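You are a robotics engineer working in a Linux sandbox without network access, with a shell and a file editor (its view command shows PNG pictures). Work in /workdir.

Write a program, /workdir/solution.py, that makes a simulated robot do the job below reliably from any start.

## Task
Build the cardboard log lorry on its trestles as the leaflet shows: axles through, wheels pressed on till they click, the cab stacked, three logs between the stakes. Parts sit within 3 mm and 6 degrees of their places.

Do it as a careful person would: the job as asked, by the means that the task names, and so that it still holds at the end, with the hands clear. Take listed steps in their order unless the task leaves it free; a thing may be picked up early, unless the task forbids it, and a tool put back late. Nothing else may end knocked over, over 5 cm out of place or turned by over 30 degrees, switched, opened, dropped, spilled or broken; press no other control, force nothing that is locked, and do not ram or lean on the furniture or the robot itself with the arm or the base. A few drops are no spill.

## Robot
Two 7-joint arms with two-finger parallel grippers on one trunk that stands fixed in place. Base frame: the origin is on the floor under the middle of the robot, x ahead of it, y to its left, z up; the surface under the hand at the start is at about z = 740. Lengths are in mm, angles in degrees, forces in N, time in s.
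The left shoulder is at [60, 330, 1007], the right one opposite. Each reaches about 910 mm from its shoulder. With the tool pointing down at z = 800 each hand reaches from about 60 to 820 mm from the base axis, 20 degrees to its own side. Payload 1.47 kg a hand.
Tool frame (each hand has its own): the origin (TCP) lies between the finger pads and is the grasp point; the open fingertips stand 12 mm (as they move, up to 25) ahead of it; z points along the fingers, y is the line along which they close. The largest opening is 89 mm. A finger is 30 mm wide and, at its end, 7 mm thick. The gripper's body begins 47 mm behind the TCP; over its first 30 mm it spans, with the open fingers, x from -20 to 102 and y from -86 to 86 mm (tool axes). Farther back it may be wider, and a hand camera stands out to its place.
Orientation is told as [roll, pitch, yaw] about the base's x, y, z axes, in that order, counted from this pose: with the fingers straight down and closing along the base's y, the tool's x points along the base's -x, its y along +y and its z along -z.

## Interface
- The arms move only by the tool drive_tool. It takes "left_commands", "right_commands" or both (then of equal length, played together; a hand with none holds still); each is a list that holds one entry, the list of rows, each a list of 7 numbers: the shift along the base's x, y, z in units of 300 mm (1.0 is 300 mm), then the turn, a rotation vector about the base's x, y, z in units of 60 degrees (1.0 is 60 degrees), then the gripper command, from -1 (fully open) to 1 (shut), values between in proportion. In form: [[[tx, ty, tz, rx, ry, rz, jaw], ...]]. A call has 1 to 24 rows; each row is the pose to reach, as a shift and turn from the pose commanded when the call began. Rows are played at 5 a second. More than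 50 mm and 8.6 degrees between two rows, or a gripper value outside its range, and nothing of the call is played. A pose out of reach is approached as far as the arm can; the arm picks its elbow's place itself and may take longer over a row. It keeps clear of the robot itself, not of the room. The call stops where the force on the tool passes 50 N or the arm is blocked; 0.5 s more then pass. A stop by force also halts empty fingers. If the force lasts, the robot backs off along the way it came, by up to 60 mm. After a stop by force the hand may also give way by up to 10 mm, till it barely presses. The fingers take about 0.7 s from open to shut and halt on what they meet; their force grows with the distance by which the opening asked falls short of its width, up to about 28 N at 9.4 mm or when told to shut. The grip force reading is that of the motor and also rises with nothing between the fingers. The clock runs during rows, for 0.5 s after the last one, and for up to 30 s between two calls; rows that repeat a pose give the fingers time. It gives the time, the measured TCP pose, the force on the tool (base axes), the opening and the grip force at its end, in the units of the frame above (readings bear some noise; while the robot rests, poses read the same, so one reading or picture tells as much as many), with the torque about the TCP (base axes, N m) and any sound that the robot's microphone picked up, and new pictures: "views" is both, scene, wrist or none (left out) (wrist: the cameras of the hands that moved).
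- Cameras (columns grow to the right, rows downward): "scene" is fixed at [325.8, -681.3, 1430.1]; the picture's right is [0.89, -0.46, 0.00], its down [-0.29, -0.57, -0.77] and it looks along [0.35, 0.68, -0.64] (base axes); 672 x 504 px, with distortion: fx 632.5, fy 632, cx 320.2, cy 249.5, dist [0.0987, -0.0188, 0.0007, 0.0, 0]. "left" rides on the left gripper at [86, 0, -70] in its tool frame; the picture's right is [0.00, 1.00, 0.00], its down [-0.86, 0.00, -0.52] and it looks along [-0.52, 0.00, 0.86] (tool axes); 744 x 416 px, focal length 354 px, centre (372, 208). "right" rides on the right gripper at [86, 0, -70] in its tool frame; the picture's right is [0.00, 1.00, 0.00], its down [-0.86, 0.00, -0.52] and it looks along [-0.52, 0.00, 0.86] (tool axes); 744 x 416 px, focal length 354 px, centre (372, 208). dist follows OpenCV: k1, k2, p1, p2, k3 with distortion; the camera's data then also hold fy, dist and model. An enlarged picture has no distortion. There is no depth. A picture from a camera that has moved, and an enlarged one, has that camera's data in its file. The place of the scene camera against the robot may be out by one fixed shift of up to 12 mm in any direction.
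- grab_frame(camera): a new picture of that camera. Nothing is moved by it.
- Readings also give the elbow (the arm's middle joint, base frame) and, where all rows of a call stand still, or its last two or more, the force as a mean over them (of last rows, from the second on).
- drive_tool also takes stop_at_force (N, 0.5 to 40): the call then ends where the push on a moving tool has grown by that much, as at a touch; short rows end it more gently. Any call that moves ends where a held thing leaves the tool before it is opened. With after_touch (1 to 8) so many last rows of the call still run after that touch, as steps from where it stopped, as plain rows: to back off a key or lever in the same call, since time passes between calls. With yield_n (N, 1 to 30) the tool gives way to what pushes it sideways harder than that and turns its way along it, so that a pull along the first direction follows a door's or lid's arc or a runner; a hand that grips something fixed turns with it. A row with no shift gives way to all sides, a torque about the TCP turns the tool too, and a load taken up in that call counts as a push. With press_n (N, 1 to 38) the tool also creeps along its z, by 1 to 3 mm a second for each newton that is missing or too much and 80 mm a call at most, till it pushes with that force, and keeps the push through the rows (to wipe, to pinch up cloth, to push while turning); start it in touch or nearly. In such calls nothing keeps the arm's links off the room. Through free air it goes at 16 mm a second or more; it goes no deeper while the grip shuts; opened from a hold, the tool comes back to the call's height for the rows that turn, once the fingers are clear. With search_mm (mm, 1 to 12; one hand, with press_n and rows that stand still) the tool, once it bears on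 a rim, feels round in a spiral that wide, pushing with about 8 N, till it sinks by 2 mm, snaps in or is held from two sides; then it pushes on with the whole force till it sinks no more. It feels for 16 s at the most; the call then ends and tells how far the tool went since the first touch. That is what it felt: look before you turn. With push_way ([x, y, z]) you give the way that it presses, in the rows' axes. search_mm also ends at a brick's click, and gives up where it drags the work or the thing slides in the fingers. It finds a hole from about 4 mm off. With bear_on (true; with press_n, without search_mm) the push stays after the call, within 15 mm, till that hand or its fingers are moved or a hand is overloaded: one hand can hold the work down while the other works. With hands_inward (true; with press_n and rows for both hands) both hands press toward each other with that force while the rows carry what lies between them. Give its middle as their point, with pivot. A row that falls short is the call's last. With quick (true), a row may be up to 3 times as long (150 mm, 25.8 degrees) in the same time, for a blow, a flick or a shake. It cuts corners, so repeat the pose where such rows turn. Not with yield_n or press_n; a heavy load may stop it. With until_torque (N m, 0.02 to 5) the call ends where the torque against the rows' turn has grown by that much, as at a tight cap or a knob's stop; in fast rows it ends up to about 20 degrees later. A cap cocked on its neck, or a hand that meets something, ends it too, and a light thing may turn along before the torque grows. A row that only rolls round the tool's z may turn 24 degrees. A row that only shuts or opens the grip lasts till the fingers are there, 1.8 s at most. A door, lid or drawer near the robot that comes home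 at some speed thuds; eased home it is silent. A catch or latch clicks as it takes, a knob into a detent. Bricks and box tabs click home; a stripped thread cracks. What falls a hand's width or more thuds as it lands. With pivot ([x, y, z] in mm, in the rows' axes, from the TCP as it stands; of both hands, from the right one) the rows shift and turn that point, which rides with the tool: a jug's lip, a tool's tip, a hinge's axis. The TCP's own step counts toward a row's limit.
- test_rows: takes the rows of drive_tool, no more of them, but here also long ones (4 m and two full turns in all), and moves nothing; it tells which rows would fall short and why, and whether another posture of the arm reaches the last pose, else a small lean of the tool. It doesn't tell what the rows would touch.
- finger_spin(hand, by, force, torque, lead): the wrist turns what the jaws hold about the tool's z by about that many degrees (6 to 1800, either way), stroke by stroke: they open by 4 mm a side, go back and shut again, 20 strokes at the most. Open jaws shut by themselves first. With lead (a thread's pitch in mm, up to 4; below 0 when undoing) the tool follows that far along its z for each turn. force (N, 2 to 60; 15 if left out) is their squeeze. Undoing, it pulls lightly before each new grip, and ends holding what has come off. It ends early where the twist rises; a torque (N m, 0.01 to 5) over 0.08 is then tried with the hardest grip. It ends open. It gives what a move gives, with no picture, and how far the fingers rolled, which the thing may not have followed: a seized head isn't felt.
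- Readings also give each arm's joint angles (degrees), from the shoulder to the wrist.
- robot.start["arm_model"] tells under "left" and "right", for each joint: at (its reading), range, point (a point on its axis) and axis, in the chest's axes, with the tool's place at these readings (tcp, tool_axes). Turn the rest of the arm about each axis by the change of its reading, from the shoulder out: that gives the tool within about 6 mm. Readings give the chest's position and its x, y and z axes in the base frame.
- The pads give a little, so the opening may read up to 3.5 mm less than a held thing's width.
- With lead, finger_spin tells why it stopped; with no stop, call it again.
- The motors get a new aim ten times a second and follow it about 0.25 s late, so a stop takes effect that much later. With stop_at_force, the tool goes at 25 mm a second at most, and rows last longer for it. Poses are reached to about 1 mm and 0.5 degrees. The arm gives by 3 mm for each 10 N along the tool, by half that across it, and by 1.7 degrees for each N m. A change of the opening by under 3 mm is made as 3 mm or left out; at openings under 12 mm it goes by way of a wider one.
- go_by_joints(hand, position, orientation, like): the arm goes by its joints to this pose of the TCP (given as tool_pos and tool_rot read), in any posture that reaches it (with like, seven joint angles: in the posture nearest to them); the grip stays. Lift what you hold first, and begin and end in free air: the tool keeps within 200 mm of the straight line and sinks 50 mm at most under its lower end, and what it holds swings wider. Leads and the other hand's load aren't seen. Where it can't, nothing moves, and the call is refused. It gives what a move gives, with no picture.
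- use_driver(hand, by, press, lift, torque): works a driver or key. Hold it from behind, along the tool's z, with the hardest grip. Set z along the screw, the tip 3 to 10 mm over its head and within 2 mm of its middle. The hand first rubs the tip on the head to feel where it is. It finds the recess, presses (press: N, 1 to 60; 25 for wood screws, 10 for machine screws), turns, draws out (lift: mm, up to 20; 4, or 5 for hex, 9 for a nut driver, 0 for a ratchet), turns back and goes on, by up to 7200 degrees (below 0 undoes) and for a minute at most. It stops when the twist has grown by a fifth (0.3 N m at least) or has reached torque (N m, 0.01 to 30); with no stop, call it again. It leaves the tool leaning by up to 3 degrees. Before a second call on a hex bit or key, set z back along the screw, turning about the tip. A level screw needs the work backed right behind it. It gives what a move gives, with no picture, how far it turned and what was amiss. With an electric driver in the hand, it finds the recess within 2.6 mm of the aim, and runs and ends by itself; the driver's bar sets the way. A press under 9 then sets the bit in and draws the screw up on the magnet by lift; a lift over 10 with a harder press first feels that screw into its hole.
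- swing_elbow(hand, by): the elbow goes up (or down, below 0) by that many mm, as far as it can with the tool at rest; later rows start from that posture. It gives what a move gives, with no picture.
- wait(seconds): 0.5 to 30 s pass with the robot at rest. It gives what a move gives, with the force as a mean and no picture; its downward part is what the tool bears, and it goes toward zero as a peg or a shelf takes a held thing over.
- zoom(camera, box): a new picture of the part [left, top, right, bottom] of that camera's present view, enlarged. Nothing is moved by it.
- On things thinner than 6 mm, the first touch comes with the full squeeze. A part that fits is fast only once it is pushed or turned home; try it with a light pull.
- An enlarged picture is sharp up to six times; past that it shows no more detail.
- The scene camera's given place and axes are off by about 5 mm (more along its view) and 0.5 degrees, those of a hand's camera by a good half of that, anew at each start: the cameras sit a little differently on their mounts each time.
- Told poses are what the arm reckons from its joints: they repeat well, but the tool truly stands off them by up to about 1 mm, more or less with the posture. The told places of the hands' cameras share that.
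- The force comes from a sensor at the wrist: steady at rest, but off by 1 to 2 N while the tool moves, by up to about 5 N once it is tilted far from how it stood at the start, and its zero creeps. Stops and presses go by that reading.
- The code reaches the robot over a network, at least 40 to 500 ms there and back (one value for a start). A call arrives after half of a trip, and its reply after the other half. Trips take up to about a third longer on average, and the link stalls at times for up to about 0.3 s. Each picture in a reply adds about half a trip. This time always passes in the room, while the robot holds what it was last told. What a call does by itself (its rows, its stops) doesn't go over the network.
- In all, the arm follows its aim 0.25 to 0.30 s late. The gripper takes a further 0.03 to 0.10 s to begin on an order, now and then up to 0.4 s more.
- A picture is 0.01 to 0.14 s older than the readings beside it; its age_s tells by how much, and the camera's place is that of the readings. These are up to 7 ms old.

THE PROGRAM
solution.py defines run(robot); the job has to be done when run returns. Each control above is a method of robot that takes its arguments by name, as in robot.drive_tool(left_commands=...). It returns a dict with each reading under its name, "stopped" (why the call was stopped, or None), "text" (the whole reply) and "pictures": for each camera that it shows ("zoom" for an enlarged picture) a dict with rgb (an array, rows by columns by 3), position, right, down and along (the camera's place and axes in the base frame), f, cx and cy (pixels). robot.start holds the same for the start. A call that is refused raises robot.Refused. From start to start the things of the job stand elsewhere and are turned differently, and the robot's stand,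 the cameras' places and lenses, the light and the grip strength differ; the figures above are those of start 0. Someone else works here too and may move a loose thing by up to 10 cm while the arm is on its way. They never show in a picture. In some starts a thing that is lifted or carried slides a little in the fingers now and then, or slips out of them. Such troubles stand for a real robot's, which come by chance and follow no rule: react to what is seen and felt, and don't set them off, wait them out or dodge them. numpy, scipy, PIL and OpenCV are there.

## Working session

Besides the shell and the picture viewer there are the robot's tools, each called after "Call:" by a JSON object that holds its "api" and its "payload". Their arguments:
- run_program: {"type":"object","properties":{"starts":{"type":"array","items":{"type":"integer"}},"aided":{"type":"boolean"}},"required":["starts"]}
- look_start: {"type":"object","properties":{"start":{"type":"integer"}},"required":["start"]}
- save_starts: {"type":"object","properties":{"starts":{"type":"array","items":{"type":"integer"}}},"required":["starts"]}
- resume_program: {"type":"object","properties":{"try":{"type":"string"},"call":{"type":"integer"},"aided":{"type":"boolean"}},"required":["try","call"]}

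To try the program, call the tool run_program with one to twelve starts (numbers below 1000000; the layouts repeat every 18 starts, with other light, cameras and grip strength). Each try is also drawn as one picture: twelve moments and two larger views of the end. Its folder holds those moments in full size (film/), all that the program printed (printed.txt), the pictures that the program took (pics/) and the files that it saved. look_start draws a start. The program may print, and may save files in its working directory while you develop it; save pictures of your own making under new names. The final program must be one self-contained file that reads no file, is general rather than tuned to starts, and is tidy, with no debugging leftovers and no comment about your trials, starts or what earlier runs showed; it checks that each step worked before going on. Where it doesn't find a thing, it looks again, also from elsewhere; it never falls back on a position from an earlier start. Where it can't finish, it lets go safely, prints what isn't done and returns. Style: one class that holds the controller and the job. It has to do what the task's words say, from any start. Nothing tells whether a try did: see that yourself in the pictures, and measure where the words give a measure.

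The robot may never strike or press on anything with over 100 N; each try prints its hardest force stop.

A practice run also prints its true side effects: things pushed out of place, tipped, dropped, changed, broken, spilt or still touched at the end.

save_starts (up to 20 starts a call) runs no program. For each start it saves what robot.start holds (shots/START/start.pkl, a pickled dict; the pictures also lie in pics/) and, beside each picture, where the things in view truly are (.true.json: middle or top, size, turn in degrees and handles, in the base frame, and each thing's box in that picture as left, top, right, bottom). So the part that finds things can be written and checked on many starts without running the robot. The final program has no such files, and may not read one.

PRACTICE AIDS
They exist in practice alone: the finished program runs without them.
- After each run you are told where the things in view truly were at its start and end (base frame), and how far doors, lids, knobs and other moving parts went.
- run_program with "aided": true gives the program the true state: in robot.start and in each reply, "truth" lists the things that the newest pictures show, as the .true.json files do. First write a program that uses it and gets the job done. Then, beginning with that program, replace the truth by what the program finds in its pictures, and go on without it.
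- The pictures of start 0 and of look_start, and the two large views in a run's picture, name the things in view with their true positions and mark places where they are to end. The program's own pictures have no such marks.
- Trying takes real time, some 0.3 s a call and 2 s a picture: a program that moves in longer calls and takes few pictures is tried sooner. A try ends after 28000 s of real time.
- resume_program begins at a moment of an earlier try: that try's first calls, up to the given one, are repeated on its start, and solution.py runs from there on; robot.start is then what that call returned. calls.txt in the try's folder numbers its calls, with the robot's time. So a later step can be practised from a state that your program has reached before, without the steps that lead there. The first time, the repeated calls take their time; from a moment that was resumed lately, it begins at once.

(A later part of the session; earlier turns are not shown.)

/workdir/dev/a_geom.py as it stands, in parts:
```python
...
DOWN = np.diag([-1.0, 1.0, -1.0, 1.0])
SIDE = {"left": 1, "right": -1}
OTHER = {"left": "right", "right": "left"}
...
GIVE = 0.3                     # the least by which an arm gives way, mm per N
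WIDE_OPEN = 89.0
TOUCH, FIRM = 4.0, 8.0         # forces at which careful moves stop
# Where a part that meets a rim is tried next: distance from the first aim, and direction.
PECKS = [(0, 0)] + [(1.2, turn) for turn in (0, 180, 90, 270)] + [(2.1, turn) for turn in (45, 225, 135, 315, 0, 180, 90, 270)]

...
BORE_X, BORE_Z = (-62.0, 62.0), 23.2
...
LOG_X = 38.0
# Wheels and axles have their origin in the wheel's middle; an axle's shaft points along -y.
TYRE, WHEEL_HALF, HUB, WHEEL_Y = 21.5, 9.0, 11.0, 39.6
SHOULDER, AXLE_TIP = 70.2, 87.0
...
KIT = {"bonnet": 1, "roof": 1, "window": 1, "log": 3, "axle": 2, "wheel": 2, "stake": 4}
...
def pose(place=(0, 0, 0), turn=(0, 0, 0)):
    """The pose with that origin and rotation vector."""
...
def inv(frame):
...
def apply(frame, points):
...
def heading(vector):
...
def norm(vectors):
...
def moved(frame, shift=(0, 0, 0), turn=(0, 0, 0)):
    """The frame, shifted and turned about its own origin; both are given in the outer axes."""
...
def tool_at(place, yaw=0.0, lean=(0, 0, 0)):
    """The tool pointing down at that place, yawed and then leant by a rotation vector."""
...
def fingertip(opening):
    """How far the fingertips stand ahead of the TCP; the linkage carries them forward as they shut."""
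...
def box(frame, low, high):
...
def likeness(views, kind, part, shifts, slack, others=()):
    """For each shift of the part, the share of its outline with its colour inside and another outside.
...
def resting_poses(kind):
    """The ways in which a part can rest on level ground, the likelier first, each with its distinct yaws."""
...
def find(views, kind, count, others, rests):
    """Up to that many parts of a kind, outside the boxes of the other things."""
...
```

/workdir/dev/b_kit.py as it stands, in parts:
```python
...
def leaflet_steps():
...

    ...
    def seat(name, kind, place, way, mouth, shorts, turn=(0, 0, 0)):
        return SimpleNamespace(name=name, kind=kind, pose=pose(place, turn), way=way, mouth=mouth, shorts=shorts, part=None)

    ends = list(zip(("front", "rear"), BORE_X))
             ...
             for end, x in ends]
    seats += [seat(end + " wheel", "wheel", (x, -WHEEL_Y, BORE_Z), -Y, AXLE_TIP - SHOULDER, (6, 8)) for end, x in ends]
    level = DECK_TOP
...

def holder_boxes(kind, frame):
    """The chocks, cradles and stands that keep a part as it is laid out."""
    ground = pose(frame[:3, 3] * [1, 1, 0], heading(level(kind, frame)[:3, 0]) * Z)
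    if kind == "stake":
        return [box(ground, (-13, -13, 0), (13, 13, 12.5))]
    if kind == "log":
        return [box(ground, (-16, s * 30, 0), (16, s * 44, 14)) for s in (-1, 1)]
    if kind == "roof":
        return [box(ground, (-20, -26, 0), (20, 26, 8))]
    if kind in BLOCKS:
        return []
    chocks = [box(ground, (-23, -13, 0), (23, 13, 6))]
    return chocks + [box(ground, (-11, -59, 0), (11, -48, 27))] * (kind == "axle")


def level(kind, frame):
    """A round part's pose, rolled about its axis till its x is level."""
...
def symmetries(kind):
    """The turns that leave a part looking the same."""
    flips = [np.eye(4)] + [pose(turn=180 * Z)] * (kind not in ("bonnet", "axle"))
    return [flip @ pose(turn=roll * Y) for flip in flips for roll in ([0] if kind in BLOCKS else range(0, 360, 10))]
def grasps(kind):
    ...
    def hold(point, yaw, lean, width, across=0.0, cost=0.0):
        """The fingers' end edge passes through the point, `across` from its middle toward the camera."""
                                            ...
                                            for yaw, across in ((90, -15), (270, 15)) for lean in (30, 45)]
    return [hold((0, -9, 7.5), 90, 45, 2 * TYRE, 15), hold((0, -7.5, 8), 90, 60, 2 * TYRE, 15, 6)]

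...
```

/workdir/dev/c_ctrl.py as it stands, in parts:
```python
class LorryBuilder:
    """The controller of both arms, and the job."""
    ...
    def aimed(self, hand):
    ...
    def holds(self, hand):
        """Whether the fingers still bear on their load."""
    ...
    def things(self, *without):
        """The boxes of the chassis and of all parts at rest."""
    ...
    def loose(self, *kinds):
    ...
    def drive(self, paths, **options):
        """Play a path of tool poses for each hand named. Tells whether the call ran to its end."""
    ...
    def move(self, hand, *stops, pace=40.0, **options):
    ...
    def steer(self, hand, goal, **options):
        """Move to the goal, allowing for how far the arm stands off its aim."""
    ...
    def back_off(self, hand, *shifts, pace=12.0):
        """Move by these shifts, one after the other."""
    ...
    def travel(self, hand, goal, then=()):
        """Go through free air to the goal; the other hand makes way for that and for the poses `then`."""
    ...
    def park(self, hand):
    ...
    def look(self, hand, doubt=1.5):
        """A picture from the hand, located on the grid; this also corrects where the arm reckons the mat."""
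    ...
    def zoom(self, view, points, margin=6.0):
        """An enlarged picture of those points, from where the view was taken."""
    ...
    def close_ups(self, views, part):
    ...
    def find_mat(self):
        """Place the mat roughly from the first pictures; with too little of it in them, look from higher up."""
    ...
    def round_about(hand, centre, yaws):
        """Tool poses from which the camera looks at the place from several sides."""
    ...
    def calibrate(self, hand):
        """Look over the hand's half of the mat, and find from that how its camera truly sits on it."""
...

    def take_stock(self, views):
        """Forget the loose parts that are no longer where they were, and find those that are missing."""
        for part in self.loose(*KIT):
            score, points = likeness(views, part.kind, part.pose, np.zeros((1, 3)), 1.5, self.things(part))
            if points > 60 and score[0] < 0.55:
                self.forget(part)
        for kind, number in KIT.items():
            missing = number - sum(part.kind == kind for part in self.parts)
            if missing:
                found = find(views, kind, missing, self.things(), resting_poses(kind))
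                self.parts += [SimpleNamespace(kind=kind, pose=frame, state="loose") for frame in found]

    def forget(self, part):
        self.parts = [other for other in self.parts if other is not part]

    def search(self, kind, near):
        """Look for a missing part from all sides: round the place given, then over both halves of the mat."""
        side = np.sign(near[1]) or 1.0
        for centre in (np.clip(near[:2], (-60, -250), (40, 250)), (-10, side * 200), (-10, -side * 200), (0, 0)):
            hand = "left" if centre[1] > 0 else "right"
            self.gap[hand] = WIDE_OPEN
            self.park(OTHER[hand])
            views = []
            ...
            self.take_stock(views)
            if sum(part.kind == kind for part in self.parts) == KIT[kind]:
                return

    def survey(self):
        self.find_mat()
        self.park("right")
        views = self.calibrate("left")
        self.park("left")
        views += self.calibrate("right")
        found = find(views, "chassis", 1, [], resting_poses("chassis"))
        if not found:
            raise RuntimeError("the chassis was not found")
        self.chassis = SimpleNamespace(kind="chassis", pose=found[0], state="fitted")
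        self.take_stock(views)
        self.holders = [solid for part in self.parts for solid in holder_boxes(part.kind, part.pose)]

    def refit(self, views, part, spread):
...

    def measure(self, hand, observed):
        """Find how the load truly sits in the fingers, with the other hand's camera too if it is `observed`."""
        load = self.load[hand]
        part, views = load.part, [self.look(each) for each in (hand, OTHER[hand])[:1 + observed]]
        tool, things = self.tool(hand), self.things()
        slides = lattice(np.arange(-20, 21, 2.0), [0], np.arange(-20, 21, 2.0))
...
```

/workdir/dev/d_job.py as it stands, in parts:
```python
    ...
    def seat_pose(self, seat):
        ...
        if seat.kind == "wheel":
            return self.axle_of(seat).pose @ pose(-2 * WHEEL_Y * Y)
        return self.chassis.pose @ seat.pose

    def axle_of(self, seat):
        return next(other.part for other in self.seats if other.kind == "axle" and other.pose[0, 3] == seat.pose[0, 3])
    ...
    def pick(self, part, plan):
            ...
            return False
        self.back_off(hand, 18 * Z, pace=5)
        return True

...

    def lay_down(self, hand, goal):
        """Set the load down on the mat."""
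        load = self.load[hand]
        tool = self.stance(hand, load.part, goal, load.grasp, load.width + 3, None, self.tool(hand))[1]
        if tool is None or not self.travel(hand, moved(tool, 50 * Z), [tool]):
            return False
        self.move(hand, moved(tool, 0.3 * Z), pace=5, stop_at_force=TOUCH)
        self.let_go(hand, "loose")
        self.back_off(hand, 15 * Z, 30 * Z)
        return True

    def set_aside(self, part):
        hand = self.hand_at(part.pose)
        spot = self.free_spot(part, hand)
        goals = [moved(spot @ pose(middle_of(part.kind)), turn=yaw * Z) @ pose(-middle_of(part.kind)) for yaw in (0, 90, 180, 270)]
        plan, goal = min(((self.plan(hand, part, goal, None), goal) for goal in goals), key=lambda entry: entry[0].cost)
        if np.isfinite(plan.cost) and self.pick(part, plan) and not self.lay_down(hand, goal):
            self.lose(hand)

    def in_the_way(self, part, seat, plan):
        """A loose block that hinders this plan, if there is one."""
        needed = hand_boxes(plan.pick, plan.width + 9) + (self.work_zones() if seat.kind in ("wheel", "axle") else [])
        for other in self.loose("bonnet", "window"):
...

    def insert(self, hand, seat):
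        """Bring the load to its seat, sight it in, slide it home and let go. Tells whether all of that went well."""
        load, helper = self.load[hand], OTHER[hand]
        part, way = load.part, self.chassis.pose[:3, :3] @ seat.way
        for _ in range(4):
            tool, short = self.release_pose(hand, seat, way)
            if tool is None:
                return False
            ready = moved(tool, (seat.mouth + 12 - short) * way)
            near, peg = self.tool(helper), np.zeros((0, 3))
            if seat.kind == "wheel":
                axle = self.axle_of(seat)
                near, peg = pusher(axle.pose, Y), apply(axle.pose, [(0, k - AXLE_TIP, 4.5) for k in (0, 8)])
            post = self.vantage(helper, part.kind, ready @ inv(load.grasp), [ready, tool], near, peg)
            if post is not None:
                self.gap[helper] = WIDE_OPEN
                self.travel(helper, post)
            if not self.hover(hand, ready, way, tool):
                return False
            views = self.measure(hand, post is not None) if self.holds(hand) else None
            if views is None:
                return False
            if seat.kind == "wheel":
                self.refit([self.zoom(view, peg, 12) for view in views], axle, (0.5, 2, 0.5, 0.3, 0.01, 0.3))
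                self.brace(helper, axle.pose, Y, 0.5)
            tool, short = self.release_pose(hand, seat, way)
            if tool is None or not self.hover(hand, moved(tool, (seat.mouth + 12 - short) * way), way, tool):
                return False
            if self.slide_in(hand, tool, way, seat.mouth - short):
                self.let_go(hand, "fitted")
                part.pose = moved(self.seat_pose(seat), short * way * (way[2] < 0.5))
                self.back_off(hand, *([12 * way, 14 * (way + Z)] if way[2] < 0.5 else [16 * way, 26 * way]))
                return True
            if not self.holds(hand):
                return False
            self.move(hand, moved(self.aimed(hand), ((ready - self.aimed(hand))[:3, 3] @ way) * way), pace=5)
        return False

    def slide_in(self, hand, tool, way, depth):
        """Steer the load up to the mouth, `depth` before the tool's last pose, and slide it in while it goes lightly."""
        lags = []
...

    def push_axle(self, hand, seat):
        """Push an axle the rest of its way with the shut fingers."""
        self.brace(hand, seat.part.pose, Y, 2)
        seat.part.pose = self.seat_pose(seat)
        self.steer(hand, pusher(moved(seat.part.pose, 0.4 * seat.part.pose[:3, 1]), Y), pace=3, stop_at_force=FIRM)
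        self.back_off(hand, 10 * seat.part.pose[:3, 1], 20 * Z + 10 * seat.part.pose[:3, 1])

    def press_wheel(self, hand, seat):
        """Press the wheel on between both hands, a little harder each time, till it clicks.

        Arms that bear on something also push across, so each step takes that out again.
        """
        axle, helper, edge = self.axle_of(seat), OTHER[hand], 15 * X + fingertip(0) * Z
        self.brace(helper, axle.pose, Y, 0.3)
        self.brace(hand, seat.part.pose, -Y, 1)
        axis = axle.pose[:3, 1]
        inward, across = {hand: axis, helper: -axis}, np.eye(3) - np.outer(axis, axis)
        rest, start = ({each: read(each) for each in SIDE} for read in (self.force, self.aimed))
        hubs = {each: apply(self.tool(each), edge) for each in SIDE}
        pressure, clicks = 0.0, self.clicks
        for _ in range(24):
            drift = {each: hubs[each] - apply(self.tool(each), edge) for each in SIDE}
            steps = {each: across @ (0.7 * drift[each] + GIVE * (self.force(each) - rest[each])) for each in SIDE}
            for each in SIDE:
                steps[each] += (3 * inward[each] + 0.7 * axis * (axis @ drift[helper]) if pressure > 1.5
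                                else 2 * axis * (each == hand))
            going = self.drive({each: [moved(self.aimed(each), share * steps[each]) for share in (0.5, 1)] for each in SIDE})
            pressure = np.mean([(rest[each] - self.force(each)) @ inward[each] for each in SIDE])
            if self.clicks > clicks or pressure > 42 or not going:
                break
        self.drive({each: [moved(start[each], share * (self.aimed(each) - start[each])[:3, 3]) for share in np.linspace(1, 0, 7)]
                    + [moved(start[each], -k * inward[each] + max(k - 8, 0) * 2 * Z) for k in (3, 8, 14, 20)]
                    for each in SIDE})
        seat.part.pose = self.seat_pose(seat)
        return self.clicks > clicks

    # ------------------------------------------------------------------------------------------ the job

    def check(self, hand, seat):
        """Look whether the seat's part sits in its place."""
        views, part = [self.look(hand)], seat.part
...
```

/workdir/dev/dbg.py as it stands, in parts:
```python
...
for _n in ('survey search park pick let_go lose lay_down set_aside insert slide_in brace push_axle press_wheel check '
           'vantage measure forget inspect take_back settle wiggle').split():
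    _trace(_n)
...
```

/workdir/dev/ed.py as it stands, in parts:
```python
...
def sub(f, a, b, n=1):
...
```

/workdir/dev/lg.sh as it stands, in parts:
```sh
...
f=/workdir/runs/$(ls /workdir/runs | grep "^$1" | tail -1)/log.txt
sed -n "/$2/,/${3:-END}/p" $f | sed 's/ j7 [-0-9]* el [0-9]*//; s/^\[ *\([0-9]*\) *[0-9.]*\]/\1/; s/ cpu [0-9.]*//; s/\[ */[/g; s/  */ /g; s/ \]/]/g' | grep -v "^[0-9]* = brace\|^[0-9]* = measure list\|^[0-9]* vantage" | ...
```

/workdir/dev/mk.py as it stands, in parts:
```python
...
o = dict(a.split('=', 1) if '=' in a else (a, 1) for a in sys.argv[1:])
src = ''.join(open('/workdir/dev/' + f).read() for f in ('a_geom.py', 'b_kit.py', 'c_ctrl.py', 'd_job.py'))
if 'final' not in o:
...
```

```bash
cd /workdir/dev && cp d_job.py old_d_job.py && cp c_ctrl.py old_c_ctrl.py && cat > e7.py <<'EOF'
from ed import *
K, C, D, A = 'b_kit.py', 'c_ctrl.py', 'd_job.py', 'a_geom.py'
sub(A, "# Wheels and axles have their origin in the wheel's middle; an axle's shaft points along -y.",
       "# Wheels and axles have their origin in the wheel's middle and their outer face toward +y.")
sub(K, """(x, -WHEEL_Y, BORE_Z), -Y, AXLE_TIP - SHOULDER, (6, 8)) for end, x in ends]""",
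       """(x, -WHEEL_Y, BORE_Z), -Y, AXLE_TIP - SHOULDER, (6, 8), 180 * Z)
              for end, x in ends]""")
function(K, 'holder_boxes', '''
def holder_boxes(kind, frame):
    """The chocks, cradle or stand that keeps a part as it is laid out."""
    ground = pose(frame[:3, 3] * [1, 1, 0], heading(level(kind, frame)[:3, 0]) * Z)
    upright = abs(frame[2, 1]) > 0.1
    if kind == "stake" and upright:
        return [box(ground, (-13, -13, 0), (13, 13, 12.5))]
    if kind == "log" and not upright:
        return [box(ground, (-16, s * 30, 0), (16, s * 44, 14)) for s in (-1, 1)]
    if kind == "roof" and frame[2, 3] > 4:
        return [box(ground, (-20, -26, 0), (20, 26, 8))]
    if kind in ("wheel", "axle") and not upright:
        return [box(ground, (-23, -13, 0), (23, 13, 6))] + [box(ground, (-11, -59, 0), (11, -48, 27))] * (kind == "axle")
    return []
''')
sub(K, '''    flips = [np.eye(4)] + [pose(turn=180 * Z)] * (kind not in ("bonnet", "axle"))''',
       '''    flips = [np.eye(4)] + [HALF_TURN] * (kind not in ("bonnet", "axle", "wheel"))''')
sub(A, '''SIDE = {"left"''', '''HALF_TURN = np.diag([-1.0, -1.0, 1.0, 1.0])
SIDE = {"left"''')
sub(K, '''    return [hold((0, -9, 7.5), 90, 45, 2 * TYRE, 15), hold((0, -7.5, 8), 90, 60, 2 * TYRE, 15, 6)]''',
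       '''    return [hold((0, y, z), 90, lean, 2 * TYRE, 15, cost) for y, z, lean, cost in ((-9, 7.5, 45, 0), (-7.5, 8, 60, 6), (-5, 6, 45, 9))]''')
function(K, 'pusher', '''
def pusher(hub):
    """The shut tool with its fingers' edge on the outer face of a wheel at that pose."""
    return hub @ tool_at(WHEEL_HALF * Y, 90, -35 * X) @ pose((-15, 0, -fingertip(0)))
''')
method(C, 'take_stock', '''
    def take_stock(self, views):
        """Forget the loose parts that are no longer where they were, and find those that are missing."""
        if self.missing("chassis"):
            for frame in find(views, "chassis", 1, [], resting_poses("chassis")):
                self.chassis = SimpleNamespace(kind="chassis", pose=frame, state="fitted")
        for part in self.loose(*KIT):
            score, points = likeness(views, part.kind, part.pose, np.zeros((1, 3)), 1.5, self.things(part))
            if points > 60 and score[0] < 0.55:
                self.forget(part)
        for kind in filter(self.missing, KIT):
            for frame in find(views, kind, self.missing(kind), self.things(), resting_poses(kind)):
                if kind == "wheel" and frame[1, 1] > frame[2, 1]:      # the face toward the chassis is the inner one
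                    frame = frame @ HALF_TURN
                self.parts.append(SimpleNamespace(kind=kind, pose=frame, home=frame, state="loose", way_out=18 * Z))
                self.holders += holder_boxes(kind, frame)

    def missing(self, kind):
        if kind == "chassis":
            return self.chassis is None
        return KIT[kind] - sum(part.kind == kind for part in self.parts)
''')
sub(C, '''            if sum(part.kind == kind for part in self.parts) == KIT[kind]:
                return
''', '''            if not self.missing(kind):
                return
''')
method(C, 'survey', '''
    def survey(self):
        self.find_mat()
        views = []
        for hand in SIDE:
            self.park(OTHER[hand])
            views += self.calibrate(hand)
        self.take_stock(views)
        if self.missing("chassis"):
            self.search("chassis", np.zeros(3))
        if self.missing("chassis"):
            raise RuntimeError("the chassis was not found")
''')
sub(C, '''    def measure(self, hand, observed):
        """Find how the load truly sits in the fingers, with the other hand's camera too if it is `observed`."""
        load = self.load[hand]
        part, views = load.part, [self.look(each) for each in (hand, OTHER[hand])[:1 + observed]]
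''', '''    def measure(self, hand):
        """Find with both cameras how the load truly sits in the fingers. Returns the views if it is there."""
        load = self.load[hand]
        part, views = load.part, [self.look(each) for each in SIDE]
''')
sub(D, "self.axle_of(seat).pose @ pose(-2 * WHEEL_Y * Y)", "self.axle_of(seat).pose @ pose(-2 * WHEEL_Y * Y) @ HALF_TURN")
sub(D, "        self.back_off(hand, 18 * Z, pace=5)\n", "        self.back_off(hand, part.way_out, pace=5)\n        part.way_out = 18 * Z\n")
method(D, 'lay_down', '''
    def lay_down(self, hand, goal):
        """Set the load down on the mat. Tells whether it got there."""
        load = self.load[hand]
        _, tool, room = self.stance(hand, load.part, goal, load.grasp, load.width + 3, None, self.tool(hand))
        if room < 0 or not self.travel(hand, moved(tool, 50 * Z), [tool]):
            return False
        self.move(hand, moved(tool, 0.3 * Z), pace=5, stop_at_force=TOUCH)
        self.let_go(hand, "loose")
        self.back_off(hand, 15 * Z, 30 * Z)
        return True

    def put_back(self, hand):
        """Be rid of the load: lay it where it was found, or on a free spot, or else on whatever is below it."""
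        part = self.load[hand].part
        for goal in [part.home] * (part.kind != "stake") + [self.free_spot(part, hand)]:
            if self.holds(hand) and self.lay_down(hand, goal):
                return
        if self.holds(hand):
            self.move(hand, moved(self.aimed(hand), -self.aimed(hand)[2, 3] * Z), pace=5, stop_at_force=TOUCH)
        self.lose(hand)
''')
sub(D, '''        if np.isfinite(plan.cost) and self.pick(part, plan) and not self.lay_down(hand, goal):
            self.lose(hand)
''', '''        if np.isfinite(plan.cost) and self.pick(part, plan) and not self.lay_down(hand, goal):
            self.put_back(hand)
        part.home = part.pose
''')
method(D, 'insert', '''
    def insert(self, hand, seat):
        """Bring the load to its seat, sight it in, slide it home and let go. Tells whether all of that went well."""
        load, helper = self.load[hand], OTHER[hand]
        part, way = load.part, self.chassis.pose[:3, :3] @ seat.way
        for _ in range(4):
            tool, short = self.release_pose(hand, seat, way)
            if tool is None:
                return False
            ready = moved(tool, (seat.mouth + 12 - short) * way)
            near, peg = self.tool(helper), np.zeros((0, 3))
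            if seat.kind == "wheel":
                axle = self.axle_of(seat)
                near, peg = pusher(axle.pose), apply(axle.pose, [(0, k - AXLE_TIP, 4.5) for k in (0, 8)])
            if not self.hover(hand, ready, way, tool):
                return False
            post = self.vantage(helper, part.kind, ready @ inv(load.grasp), [ready, tool], near, peg)
            if post is not None:
                self.gap[helper] = WIDE_OPEN
                self.travel(helper, post)
            views = self.measure(hand) if self.hover(hand, ready, way, tool) and self.holds(hand) else None
            if views is None:
                return False
            if seat.kind == "wheel":
                self.refit([self.zoom(view, peg, 12) for view in views], axle, (0.5, 2, 0.5, 0.3, 0.01, 0.3))
                self.brace(helper, axle.pose, 0.5)
            tool, short = self.release_pose(hand, seat, way)
            if tool is None or not self.hover(hand, moved(tool, (seat.mouth + 12 - short) * way), way, tool):
                return False
            if self.slide_in(hand, tool, way, seat.mouth - short) and (seat.kind != "log" or self.sits_firm(hand)):
                self.let_go(hand, "fitted")
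                part.pose = moved(self.seat_pose(seat), short * way * (way[2] < 0.5))
                self.back_off(hand, *([12 * way, 14 * (way + Z)] if way[2] < 0.5 else [16 * way, 26 * way]))
                return True
            if not self.holds(hand):
                return False
            self.move(hand, moved(self.aimed(hand), ((ready - self.aimed(hand))[:3, 3] @ way) * way), pace=5)
        return False

    def sits_firm(self, hand):
        """Look whether the load still sits in the fingers as it was last seen."""
        load = self.load[hand]
        expected = self.tool(hand) @ inv(load.grasp)
        if not self.holds(hand) or self.measure(hand) is None:
            return False
        return norm(np.cross(Z, (load.part.pose - expected)[:3, 3])) < 1.5
''')
method(D, 'brace', '''
    def brace(self, hand, hub, gap):
        """Bring the shut fingers to that gap from a wheel's outer face."""
        tool, out = pusher(hub), hub[:3, 1]
        self.gap[hand] = 0
        if norm((tool - self.tool(hand))[:3, 3]) > 12:
            self.travel(hand, moved(tool, 14 * out + 35 * Z), [tool])
            self.move(hand, moved(tool, 10 * out), pace=5, stop_at_force=TOUCH)
        return self.steer(hand, moved(tool, gap * out), pace=3, stop_at_force=TOUCH)
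''')
method(D, 'push_axle', '''
    def push_axle(self, hand, seat):
        """Push an axle the rest of its way with the shut fingers."""
        self.brace(hand, seat.part.pose, 2)
        seat.part.pose = self.seat_pose(seat)
        out = seat.part.pose[:3, 1]
        self.steer(hand, pusher(moved(seat.part.pose, 0.4 * out)), pace=3, stop_at_force=FIRM)
        self.back_off(hand, 10 * out, 20 * Z + 10 * out)
''')
method(D, 'press_wheel', '''
    def press_wheel(self, hand, seat):
        """Press the wheel on between both hands, evenly and a little harder each time. Tells whether it clicked.

        Arms that bear on something also push across, so each step takes that out again.
        """
        axle, helper, edge = self.axle_of(seat), OTHER[hand], 15 * X + fingertip(0) * Z
        self.brace(helper, axle.pose, 0.3)
        self.brace(hand, seat.part.pose, 1)
        axis = axle.pose[:3, 1]
        inward, across = {hand: axis, helper: -axis}, np.eye(3) - np.outer(axis, axis)
        rest, start = ({each: read(each) for each in SIDE} for read in (self.force, self.aimed))
        hubs, clicks = {each: apply(self.tool(each), edge) for each in SIDE}, self.clicks
        for _ in range(36):
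            force = {each: self.force(each) - rest[each] for each in SIDE}
            push = {each: -force[each] @ inward[each] for each in SIDE}
            if self.clicks > clicks or max(push.values()) > HARDEST_PRESS:
                break
            paths = {}
            for each in SIDE:
                ahead = 3.0 if min(push.values()) > 1.5 else 1.5 * (push[each] < 1.5) * (1 if each == hand else 0.3)
                step = (across @ (0.7 * (hubs[each] - apply(self.tool(each), edge)) + GIVE * force[each])
                        + inward[each] * (ahead + 0.5 * (push[OTHER[each]] - push[each])))
                paths[each] = [moved(self.aimed(each), share * step) for share in (0.5, 1)]
            if not self.drive(paths):
                break
        eased = {each: moved(start[each], inward[each] * (inward[each] @ (self.tool(each) - start[each])[:3, 3])) for each in SIDE}
        self.drive({each: [moved(eased[each], share * (self.aimed(each) - eased[each])[:3, 3]) for share in np.linspace(1, 0, 7)]
                    + [moved(eased[each], -k * inward[each] + max(k - 10, 0) * 2 * Z) for k in (4, 10, 16, 22)]
                    for each in SIDE})
        seat.part.pose = self.seat_pose(seat)
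        return self.clicks > clicks
''')
sub(A, "TOUCH, FIRM = 4.0, 8.0         # forces at which careful moves stop\n", "TOUCH, FIRM = 4.0, 8.0         # forces at which careful moves stop\nHARDEST_PRESS = 38.0\n")
s = open(D).read()
s = s[:s.index("    def check(self")] + '''    def in_place(self, seat, views):
        """Whether the views show the seat's part in its place; None if they don't show it at all."""
        part, goal = seat.part, self.seat_pose(seat)
        if not self.refit(self.close_ups(views, part), part, (2, 2, 1, 1, 1, 1)):
            return None
        distance, turn = offset(seat.kind, part.pose, goal)
        if seat.kind == "axle":
            part.pose = goal @ pose(apply(inv(goal), part.pose[:3, 3]) * Y)
        return distance < 2.5 and turn < 5

    def check(self, hand, seat):
        """Look whether the seat's part sits in its place; in doubt look again from all round, and along its way in."""
        views = [self.look(each) for each in SIDE]
        self.refit_chassis(views)
        if self.in_place(seat, views):
            return True
        views, goal, way = self.look_round(hand, self.seat_pose(seat)[:3, 3]), self.seat_pose(seat), self.way_of(seat)
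        self.refit_chassis(views)
        shifts = np.arange(0, seat.mouth + 1)[:, None] * way
        scores = likeness(views, seat.kind, goal, shifts, 1.5, self.things(seat.part))[0]
        seat.part.pose = moved(goal, shifts[scores.argmax()])
        return self.in_place(seat, views) if scores.max() > 0.35 else None

    def secure(self, hand, seat):
        """Push the part home if its kind needs that. Tells whether it then sits right; None if it is gone."""
        verdict = False
        for _ in range(2 if seat.kind in ("axle", "wheel") else 1):
            if seat.kind == "axle":
                self.push_axle(hand, seat)
            if seat.kind == "wheel" and not seat.clicked:
                seat.clicked = self.press_wheel(hand, seat)
            verdict = self.check(hand, seat)
            if verdict is None or (verdict and seat.kind != "wheel") or seat.clicked:
                return verdict
        return False

    def unseat(self, seat, there):
        """Count the seat's part as loose again if it is still `there`, else as missing."""
        part, seat.part, seat.clicked = seat.part, None, False
        part.state, part.way_out = "loose", (seat.mouth + 10) * self.way_of(seat)
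        if not there:
            self.forget(part)

    def turn_over(self, part):
        """Take a wheel off and lay it back, to be put on with its other face inward."""
        plan = self.plan(self.hand_at(part.pose), part, part.home, None)
        if np.isfinite(plan.cost) and self.pick(part, plan):
            self.put_back(plan.hand)
            part.pose = part.home = part.pose @ HALF_TURN

    def choose(self, seat):
        """The loose part that is best fitted to the seat, and the plan for it."""
        way = self.way_of(seat)
        goal = moved(self.seat_pose(seat), seat.shorts[-1] * way)
        options = []
        for part in self.loose(seat.kind):
            plan = self.plan(self.hand_at(goal if way[2] < 0.5 else part.pose), part, goal, way)
            if np.isfinite(plan.cost):
                options.append((plan.cost + 0.01 * norm((part.pose - goal)[:3, 3]), part, plan))
        if not options:
            raise RuntimeError(f"no {seat.kind} was found that a hand can fit")
        return min(options, key=lambda option: option[0])[1:]

    def install(self, seat):
        """Fetch a part and fit it to the seat; look for it again and start over when that goes wrong."""
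        near = self.seat_pose(seat)[:3, 3]
        for _ in range(8):
            if self.missing(seat.kind):
                self.search(seat.kind, near)
            part, plan = self.choose(seat)
            hand, near = plan.hand, part.pose[:3, 3]
            hindrance = self.in_the_way(part, seat, plan)
            if hindrance:
                self.set_aside(hindrance)
            elif self.pick(part, plan):
                if not self.insert(hand, seat):
                    near = self.tool(hand)[:3, 3]
                    self.put_back(hand)
                    continue
                seat.part, near = part, part.pose[:3, 3]
                verdict = self.secure(hand, seat)
                if verdict:
                    return
                self.unseat(seat, verdict is not None)
                if seat.kind == "wheel" and verdict is not None:
                    self.turn_over(part)
        raise RuntimeError(f"the {seat.name} could not be fitted")

    def build(self):
        try:
            if self.chassis is None:
                self.survey()
            for seat in self.seats:
                if seat.part is None:
                    self.install(seat)
        except (RuntimeError, self.robot.Refused) as trouble:
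            print("Stopped:", trouble)
        for hand in SIDE:
            if self.load[hand]:
                self.put_back(hand)
            self.park(hand)
        undone = [seat.name for seat in self.seats if seat.part is None]
        print("Not done: " + ", ".join(undone) if undone else "The lorry is built.")


def run(robot):
    LorryBuilder(robot).build()
'''
open(D, 'w').write(s)
sub(D, "    def axle_of(self, seat):", '''    def way_of(self, seat):
        return self.chassis.pose[:3, :3] @ seat.way

    def axle_of(self, seat):''')
sub(D, "part, way = load.part, self.chassis.pose[:3, :3] @ seat.way", "part, way = load.part, self.way_of(seat)")
sub(K, "mouth=mouth, shorts=shorts, part=None)", "mouth=mouth, shorts=shorts,\n                               part=None, clicked=False)")
method(C, 'search', '''
    def look_round(self, hand, centre):
        """Views of a place from four sides."""
        self.gap[hand], views = WIDE_OPEN, []
        self.park(OTHER[hand])
        for tool in self.round_about(hand, centre, (35, 110, 185, 260)):
            self.travel(hand, tool)
            views.append(self.look(hand))
        return views

    def search(self, kind, near):
        """Look for a missing part: round the place given, then over both halves of the mat and its middle."""
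        side = np.sign(near[1]) or 1.0
        for centre in (np.clip(near[:2], (-60, -250), (40, 250)), (-10, side * 200), (-10, -side * 200), (0, 0)):
            self.take_stock(self.look_round("left" if centre[1] > 0 else "right", centre))
            if not self.missing(kind):
                return
''')
sub('dbg.py', "'vantage measure forget inspect take_back settle wiggle'", "'vantage measure forget inspect put_back sits_firm look_round unseat turn_over'")
EOF
python e7.py && python mk.py && python -m pyflakes ../solution.py 2>/dev/null | head
```

```text
1639 lines
```

Call:
{"api": "run_program", "payload": {"starts": [19,21,22,33]}}

```text
start 19: the program ran to its end; ended at 406 s after 251 calls; force stops 0; side effects: none; picture: runs/016_start19/film.png
truly, at the start (base frame, mm): wheel axle middle [509.0, 147.0, 770.0], turned -94.0 degrees; wheel axle middle [584.0, 147.0, 770.0], turned -94.0 degrees; bonnet middle [625.0, -147.0, 759.0], turned 154.0 degrees; window block middle [575.0, -321.0, 758.0], turned 89.0 degrees; cab roof middle [419.0, -325.0, 760.0], turned -90.0 degrees; stake middle [437.0, -180.0, 773.0], turned -90.0 degrees; stake middle [437.0, -224.0, 773.0], turned -90.0 degrees; stake middle [393.0, -180.0, 773.0], turned -90.0 degrees; stake middle [393.0, -224.0, 773.0], turned -90.0 degrees; log middle [417.0, 245.0, 761.0], turned -90.0 degrees; log middle [417.0, 180.0, 761.0], turned -90.0 degrees; log middle [417.0, 115.0, 761.0], turned -90.0 degrees; wheel middle [509.0, -214.0, 770.0], turned 164.0 degrees; wheel middle [584.0, -214.0, 770.0], turned 164.0 degrees; lorry chassis middle [514.0, -55.0, 803.0], turned -90.0 degrees; lorry board middle [489.0, -55.0, 763.0], turned -90.0 degrees
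truly, at the end (base frame, mm): wheel axle middle [576.0, -53.0, 771.0], turned -4.0 degrees; wheel axle middle [451.0, -53.0, 771.0], turned -1.0 degrees; bonnet middle [625.0, -147.0, 759.0], turned 154.0 degrees; window block middle [575.0, -321.0, 758.0], turned 89.0 degrees; cab roof middle [419.0, -325.0, 760.0], turned -90.0 degrees; log middle [417.0, 245.0, 761.0], turned -90.0 degrees; wheel middle [582.0, -235.0, 762.0], turned 95.0 degrees; lorry chassis middle [514.0, -55.0, 803.0], turned -91.0 degrees; lorry board middle [489.0, -55.0, 763.0], turned -90.0 degrees
Stopped: the rear wheel could not be fitted
Not done: rear wheel, bonnet, window, roof, stake 1, stake 2, stake 3, stake 4, log 1, log 2, log 3

start 21: the program ran to its end; ended at 442 s after 273 calls; force stops 0; side effects: none; picture: runs/016_start21/film.png
truly, at the start (base frame, mm): wheel axle middle [509.0, 147.0, 770.0], turned -93.0 degrees; wheel axle middle [584.0, 147.0, 770.0], turned -93.0 degrees; bonnet middle [552.0, -144.0, 759.0], turned 59.0 degrees; window block middle [610.0, -270.0, 758.0], turned 113.0 degrees; cab roof middle [419.0, -325.0, 760.0], turned -90.0 degrees; stake middle [437.0, -180.0, 773.0], turned -90.0 degrees; stake middle [437.0, -224.0, 773.0], turned -90.0 degrees; stake middle [393.0, -180.0, 773.0], turned -90.0 degrees; stake middle [393.0, -224.0, 773.0], turned -90.0 degrees; log middle [417.0, 245.0, 761.0], turned -90.0 degrees; log middle [417.0, 180.0, 761.0], turned -90.0 degrees; log middle [417.0, 115.0, 761.0], turned -90.0 degrees; wheel middle [509.0, -214.0, 770.0], turned 158.0 degrees; wheel middle [584.0, -214.0, 770.0], turned 158.0 degrees; lorry chassis middle [514.0, -55.0, 803.0], turned -90.0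 degrees; lorry board middle [489.0, -55.0, 763.0], turned -90.0 degrees
truly, at the end (base frame, mm): wheel axle middle [576.0, -53.0, 771.0], turned -4.0 degrees; wheel axle middle [452.0, -55.0, 771.0], turned -180.0 degrees; bonnet middle [541.0, -305.0, 759.0], turned 0.0 degrees; window block middle [598.0, -135.0, 758.0], turned -180.0 degrees; cab roof middle [419.0, -325.0, 760.0], turned -90.0 degrees; stake middle [437.0, -180.0, 773.0], turned -90.0 degrees; stake middle [437.0, -224.0, 773.0], turned -90.0 degrees; stake middle [393.0, -180.0, 773.0], turned -90.0 degrees; stake middle [393.0, -224.0, 773.0], turned -90.0 degrees; log middle [417.0, 245.0, 761.0], turned -90.0 degrees; log middle [417.0, 180.0, 761.0], turned -90.0 degrees; log middle [417.0, 115.0, 761.0], turned -90.0 degrees; wheel middle [452.0, -94.0, 771.0], turned 0.0 degrees; wheel middle [583.0, -234.0, 762.0], turned 101.0 degrees; lorry chassis middle [514.0, -55.0, 803.0], turned -90.0 degrees; lorry board middle [489.0, -55.0, 763.0], turned -90.0 degrees
Stopped: the rear wheel could not be fitted
Not done: rear wheel, bonnet, window, roof, stake 1, stake 2, stake 3, stake 4, log 1, log 2, log 3

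start 22: the program ran to its end; ended at 454 s after 244 calls; force stops 0; side effects: none; picture: runs/016_start22/film.png
truly, at the start (base frame, mm): wheel axle middle [609.0, 197.0, 770.0], turned -94.0 degrees; wheel axle middle [684.0, 197.0, 770.0], turned -94.0 degrees; bonnet middle [738.0, -233.0, 759.0], turned 109.0 degrees; window block middle [589.0, -275.0, 758.0], turned -90.0 degrees; cab roof middle [519.0, -275.0, 760.0], turned -90.0 degrees; stake middle [537.0, -130.0, 773.0], turned -90.0 degrees; stake middle [537.0, -174.0, 773.0], turned -90.0 degrees; stake middle [493.0, -130.0, 773.0], turned -90.0 degrees; stake middle [493.0, -174.0, 773.0], turned -90.0 degrees; log middle [517.0, 295.0, 761.0], turned -90.0 degrees; log middle [517.0, 230.0, 761.0], turned -90.0 degrees; log middle [517.0, 165.0, 761.0], turned -90.0 degrees; wheel middle [609.0, -164.0, 770.0], turned 150.0 degrees; wheel middle [684.0, -164.0, 770.0], turned 150.0 degrees; lorry chassis middle [614.0, -5.0, 803.0], turned -90.0 degrees; lorry board middle [589.0, -5.0, 763.0], turned -90.0 degrees
truly, at the end (base frame, mm): wheel axle middle [687.0, -94.0, 770.0], turned -44.0 degrees; wheel axle middle [566.0, -119.0, 784.0], turned 11.0 degrees; bonnet middle [738.0, -253.0, 759.0], turned 109.0 degrees; window block middle [586.0, -294.0, 758.0], turned -91.0 degrees; cab roof middle [516.0, -293.0, 760.0], turned -91.0 degrees; stake middle [535.0, -192.0, 773.0], turned -91.0 degrees; stake middle [492.0, -148.0, 773.0], turned -91.0 degrees; stake middle [491.0, -192.0, 773.0], turned -91.0 degrees; log middle [520.0, 277.0, 761.0], turned -91.0 degrees; log middle [519.0, 212.0, 761.0], turned -91.0 degrees; log middle [519.0, 147.0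, 761.0], turned -91.0 degrees; wheel middle [574.0, -157.0, 784.0], turned 11.0 degrees; wheel middle [695.0, -133.0, 770.0], turned -166.0 degrees; lorry chassis middle [631.0, -105.0, 809.0], turned -79.0 degrees; lorry board middle [589.0, -24.0, 763.0], turned -91.0 degrees
Stopped: no wheel was found that a hand can fit
Not done: rear wheel, bonnet, window, roof, stake 1, stake 2, stake 3, stake 4, log 1, log 2, log 3

start 33: the program ran to its end; ended at 737 s after 492 calls; force stops 0; side effects: none; picture: runs/016_start33/film.png
truly, at the start (base frame, mm): wheel axle middle [659.0, 247.0, 770.0], turned -90.0 degrees; wheel axle middle [734.0, 247.0, 770.0], turned -90.0 degrees; bonnet middle [707.0, -223.0, 759.0], turned 142.0 degrees; window block middle [482.0, -27.0, 756.0], turned -14.0 degrees; cab roof middle [569.0, -225.0, 760.0], turned -90.0 degrees; stake middle [587.0, -80.0, 773.0], turned -90.0 degrees; stake middle [587.0, -124.0, 773.0], turned -90.0 degrees; stake middle [543.0, -80.0, 773.0], turned -90.0 degrees; stake middle [543.0, -124.0, 773.0], turned -90.0 degrees; log middle [567.0, 345.0, 761.0], turned -90.0 degrees; log middle [567.0, 280.0, 761.0], turned -90.0 degrees; log middle [567.0, 215.0, 761.0], turned -90.0 degrees; wheel middle [659.0, -114.0, 770.0], turned 71.0 degrees; wheel middle [734.0, -114.0, 770.0], turned 71.0 degrees; lorry chassis middle [664.0, 45.0, 803.0], turned -90.0 degrees
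truly, at the end (base frame, mm): wheel axle middle [726.0, 46.0, 771.0], turned 1.0 degrees; wheel axle middle [602.0, 44.0, 771.0], turned 1.0 degrees; bonnet middle [600.0, 45.0, 804.0], turned -90.0 degrees; window block middle [612.0, 44.0, 825.0], turned -89.0 degrees; cab roof middle [612.0, 45.0, 839.0], turned -90.0 degrees; stake middle [736.0, 21.0, 807.0], turned -116.0 degrees; stake middle [668.0, 20.0, 807.0], turned -100.0 degrees; stake middle [736.0, 70.0, 807.0], turned -72.0 degrees; stake middle [668.0, 69.0, 807.0], turned -50.0 degrees; log middle [702.0, 44.0, 820.0], turned -89.0 degrees; log middle [702.0, 54.0, 802.0], turned -89.0 degrees; log middle [702.0, 34.0, 803.0], turned -89.0 degrees; wheel middle [602.0, 5.0, 771.0], turned 1.0 degrees; wheel middle [726.0, 6.0, 771.0], turned -179.0 degrees; lorry chassis middle [664.0, 45.0, 803.0], turned -89.0 degrees; lorry board middle [639.0, 45.0, 763.0], turned -90.0 degrees
The lorry is built.
```

```bash
cd /workdir/dev && for s in 19 21 22 33; do echo "== $s"; grep -a "INSTALL\|= press_wheel\|= check\|= insert\|= slide_in\|turn_over\|= pick False\|search\|unseat\|heard\|put_back\|set_aside" ../runs/016_start$s/log.txt | sed 's/^\[ *\([0-9]*\) *[0-9.]*\]/\1/; s/ cpu [0-9.]*//; s/  */ /g; s/>.*\(heard.*\)/\1/' | cut -c1-50 | tr '\n' '|' | cut -c1-2200; echo; done
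```

```text
== 19
18 ==== INSTALL front axle|36 = slide_in True|38 = insert True|47 = check True|47 ==== INSTALL rear axle|67 = slide_in True|69 = insert True|78 = check True|78 ==== INSTALL front wheel|107 = slide_in True|109 = insert True|124 heard: snap|124 heard: snap|125 = press_wheel True|128 = check True|128 ==== INSTALL rear wheel|138 = insert False|138 put_back right|145 = pick False|145 search wheel [ 94.21 -159.04 28.8 ]|164 = search None|175 = insert False|175 put_back right|189 = insert False|189 put_back right|203 = insert False|203 put_back right|217 = insert False|217 put_back right|231 = insert False|231 put_back right|245 = insert False|245 put_back right|

== 21
18 ==== INSTALL front axle|18 set_aside bonnet[ 53.2 -82.6 -0.4]|29 set_aside window[ 121.1 -215. -0.4]|58 = slide_in True|60 = insert True|69 = check True|69 ==== INSTALL rear axle|87 = slide_in True|89 = insert True|98 = check True|98 ==== INSTALL front wheel|142 = slide_in True|144 = insert True|157 heard: snap|157 heard: snap|158 = press_wheel True|161 = check True|161 ==== INSTALL rear wheel|171 = insert False|171 put_back right|185 = insert False|185 put_back right|199 = insert False|199 put_back right|213 = insert False|213 put_back right|220 = pick False|220 search wheel [ 94.17 -158.69 28.46]|239 = insert False|239 put_back right|253 = insert False|253 put_back right|267 = insert False|267 put_back right|

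== 22
19 ==== INSTALL front axle|37 = slide_in True|39 = insert True|48 = check True|48 ==== INSTALL rear axle|66 = slide_in True|68 = insert True|77 = check True|77 ==== INSTALL front wheel|102 = slide_in True|104 = insert True|119 heard: snap|119 heard: snap|120 = press_wheel True|123 = check True|123 ==== INSTALL rear wheel|149 = slide_in True|151 = insert True|166 heard: snap|166 heard: snap|167 = press_wheel True|187 = check False|187 unseat rear wheel True|187 turn_over wheel[ 85.6 -38.6 23.4]|194 put_back right|202 = pick False|202 search wheel [ 95.12 -158.97 55.25]|242 = search None|

== 33
18 ==== INSTALL front axle|36 = slide_in True|38 = insert True|47 = check True|47 ==== INSTALL rear axle|65 = slide_in True|67 = insert True|76 = check True|76 ==== INSTALL front wheel|101 = slide_in True|103 = insert True|117 heard: snap|117 heard: snap|118 = press_wheel True|121 = check True|121 ==== INSTALL rear wheel|147 = slide_in True|149 = insert True|165 heard: snap|165 heard: snap|166 = press_wheel True|169 = check True|169 ==== INSTALL bonnet|178 heard: thud stopped in row 10 (right hand): th|178 = insert False|178 put_back right|180 search bonnet [ 29.25 -171.77 157.44]|191 = search None|209 = slide_in True|211 = insert True|215 = check True|215 ==== INSTALL window|235 = slide_in True|237 = insert True|241 = check True|241 ==== INSTALL roof|259 = slide_in True|261 = insert True|265 = check True|265 ==== INSTALL stake 1|283 = slide_in True|285 = insert True|289 = check True|289 ==== INSTALL stake 2|309 = slide_in True|311 = insert True|315 = check True|315 ==== INSTALL stake 3|333 = slide_in True|335 = insert True|339 = check True|339 ==== INSTALL stake 4|347 = pick False|347 search stake [ -52.03 -125.04 25.24]|375 = slide_in True|377 = insert True|381 = check True|381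 ==== INSTALL log 1|401 = slide_in True|419 = slide_in True|424 = insert True|427 = check True|427 ==== INSTALL log 2|443 = slide_in True|448 = insert True|452 = check True|452 ==== INSTALL log 3|468 = slide_in True|481 = slide_in True|486 = insert True|489 = check True|
```

```bash
cd /workdir/dev && W=190 ./lg.sh 016_start19 "INSTALL rear wheel" "search wheel" all | head -40
```

```text
128 ==== INSTALL rear wheel
128 pick wheel[94.9 -158.8 22.] plan(right 18.2 w43 room 4.5 pick y-91 l44 put y-91 l45)
129 >R6 [94.79 -177.37 78.] y-90 l44 err [0.08 -0.4 0.07] F [-0.2 0.3 0.2] w 67.2 g 0.1 
131 fit#17 wheel at [94.99 -159.88 22.03] d [0.09 -1.12 0.07] r [-0.02 0. 0.7] q 0.74 n 31
132 >R1 [95.42 -177.56 59.96] y-90 l44 err [0.47 0.12 0.03] F [-0.1 0.3 0.1] w 52.1 g 0.2 
133 >R5 [95.19 -177.24 36.07] y-90 l44 err [0.63 0.97 0.1] F [0. 0.3 0.1] w 52.1 g 0.1 4.0 
134 >R1 [95.09 -177.24 36.07] y-90 l44 err [0.53 0.97 0.1] F [0. 0.2 0.2] w 43.2 g 26.7 
135 >R4 [94.81 -177.86 53.47] y-90 l44 err [0.26 0.35 -0.5] F [0. 0.3 -0.1] w 43.2 g 27.0 
135 = pick True
135 insert right rear wheel
136 >R5 [85.84 -85.75 76.16] y-90 l45 err [0.2 0.53 -0.24] F [0. 0.2 -0.1] w 43.2 g 26.3 
137 >R8 [86.6 -85.73 49.36] y-90 l45 err [0.96 0.56 12.96] F [-0.1 -0.2 0.5] w 43.2 g 26.6 4.0 stopped in row 8 (right hand): the force on the tool changed by as much as was asked; the comma
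138 >R4 [85.27 -85.56 94.56] y-90 l45 err [-1.33 0.16 0.2] F [-0.2 0.3 0.1] w 43.2 g 26.4 
138 = insert False
138 put_back right
138 lay_down right [94.9 -158.8 22.]
139 >R3 [94.27 -176.48 85.37] y-90 l44 err [-0.62 -0.35 -0.62] F [0. 0.2 0.1] w 43.2 g 27.0 
140 >R10 [94.2 -176.44 42.77] y-91 l44 err [-0.68 -0.31 6.48] F [-0.1 -0. 0.5] w 43.2 g 26.8 4.0 stopped in row 10 (right hand): the force on the tool changed by as much as was asked; the co
140 let_go right loose
141 >R1 [94.2 -176.44 42.77] y-91 l44 err [0. 0. 0.] F [0.1 0.1 -0.] w 46.4 g 0.1 
142 >R5 [94.17 -176.38 87.77] y-91 l44 err [-0.03 0.06 0.] F [0.1 -0. -0.] w 46.4 g 0.1 
142 = lay_down True
142 pick wheel[94.2 -159. 28.8] plan(right 17.5 w43 room 10.4 pick y-91 l44 put y-91 l45)
143 >R1 [93.96 -176.48 84.67] y-91 l44 err [-0.05 0.81 -0.03] F [0.2 0.3 -0.] w 67.5 g 0.1 
145 fit#18 wheel at [92.32 -157.78 28.76] d [-1.89 1.26 -0.03] r [0.08 0. 1.29] q 0.24 n 10
145 forget wheel[94.2 -159. 28.8]
145 = pick False
145 search wheel [94.21 -159.04 28.8]
```

```bash
cd /workdir/dev && W=150 ./lg.sh 016_start22 "= press_wheel True" "search wheel" | sed -n '/^16[7-9]/,$p' | head -70
```

```text
167 = press_wheel True
167 check right rear wheel
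169 fit#21 chassis at [24.65 0.67 -0.52] d [-0.23 0.47 -0.31] r [-0.08 -0.1 0.92] q 0.97 n 187
170 fit#22 wheel at [86.79 -37.35 23.17] d [-0.11 -0.78 -0.96] r [-0.16 -0. -0.2] q 0.43 n 13
170 look_round right [86.89 -36.57 24.13]
170 park left
174 >R10 [72.66 37.06 184.51] y-80 l0 err [-46.73 -15.64 -0.49] F [-0.2 0. 0.3] w 88.8 g 0.0 
175 >R5 [72.96 37.16 184.41] y-81 l0 err [-46.43 -15.54 -0.59] F [-0.4 -0.5 -0.1] w 88.8 g 0.1 
176 >R4 [73.16 37.16 183.41] y-82 l0 err [-46.23 -15.54 -1.59] F [-0.6 0.1 -0.2] w 88.8 g 0.0 
178 >R17 [72.13 35.93 188.56] y-82 l0 err [-109.4 80.78 3.56] F [0.1 -0.1 -0.1] w 88.8 g 0.0 
179 >R17 [70.63 35.63 193.06] y-82 l0 err [-110.9 80.48 8.06] F [-0.4 0.1 -0.] w 88.8 g 0.1 
180 >R17 [69.63 35.03 203.46] y-82 l1 err [-111.91 79.88 18.46] F [-0.2 -0.4 -0.1] w 88.8 g 0.1 
183 = look_round list4
183 fit#23 chassis at [24.48 0.37 0.25] d [-0.18 -0.3 0.77] r [-0.42 0.26 0.02] q 0.87 n 901
187 fit#24 wheel at [85.64 -38.61 23.4] d [-1.25 -1.03 -0.73] r [0.04 -0. -0.34] q 0.52 n 77
187 offset wheel [1.21 1.91 -1.51] 2.72 mm 0.6 deg
187 = check False
187 unseat rear wheel True
187 turn_over wheel[85.6 -38.6 23.4]
187 pick wheel[85.6 -38.6 23.4] plan(right 28.9 w43 room -0.1 pick y-99 l48 put y-91 l44)
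190 fit#25 wheel at [86.66 -38.54 23.26] d [1.02 0.07 -0.14] r [0.09 -0. -0.4] q 0.84 n 37
194 >R6 [89.04 -76.41 36.7] y-99 l48 err [-2.13 7. 0.06] F [-1.18 7.7 -0.] w 44.1 g 27.7 
194 = pick True
194 put_back right
194 lay_down right [94.9 -158.8 21.9]
196 >R10 [94.27 -178. 70.05] y-91 l44 err [0.22 -0.21 33.] F [-0.4 0. -0.3] w 44.1 g 28.1 4.0 stopped in row 6 (right hand): the force on the tool cha
196 let_go right loose
198 = lay_down True
198 pick wheel[95.1 -159. 55.3] plan(right 9.7 w43 room 31.6 pick y85 l46 put y-90 l44)
201 locate right True [1.96 -0.07 -0.65] [0.06 -0.1 0.61]
202 fit#26 wheel at [93.94 -156.4 55.25] d [-1.18 2.57 -0.] r [-0.03 0. -0.89] q 0.05 n 2
202 forget wheel[95.1 -159. 55.3]
202 = pick False
202 search wheel [95.12 -158.97 55.25]
```

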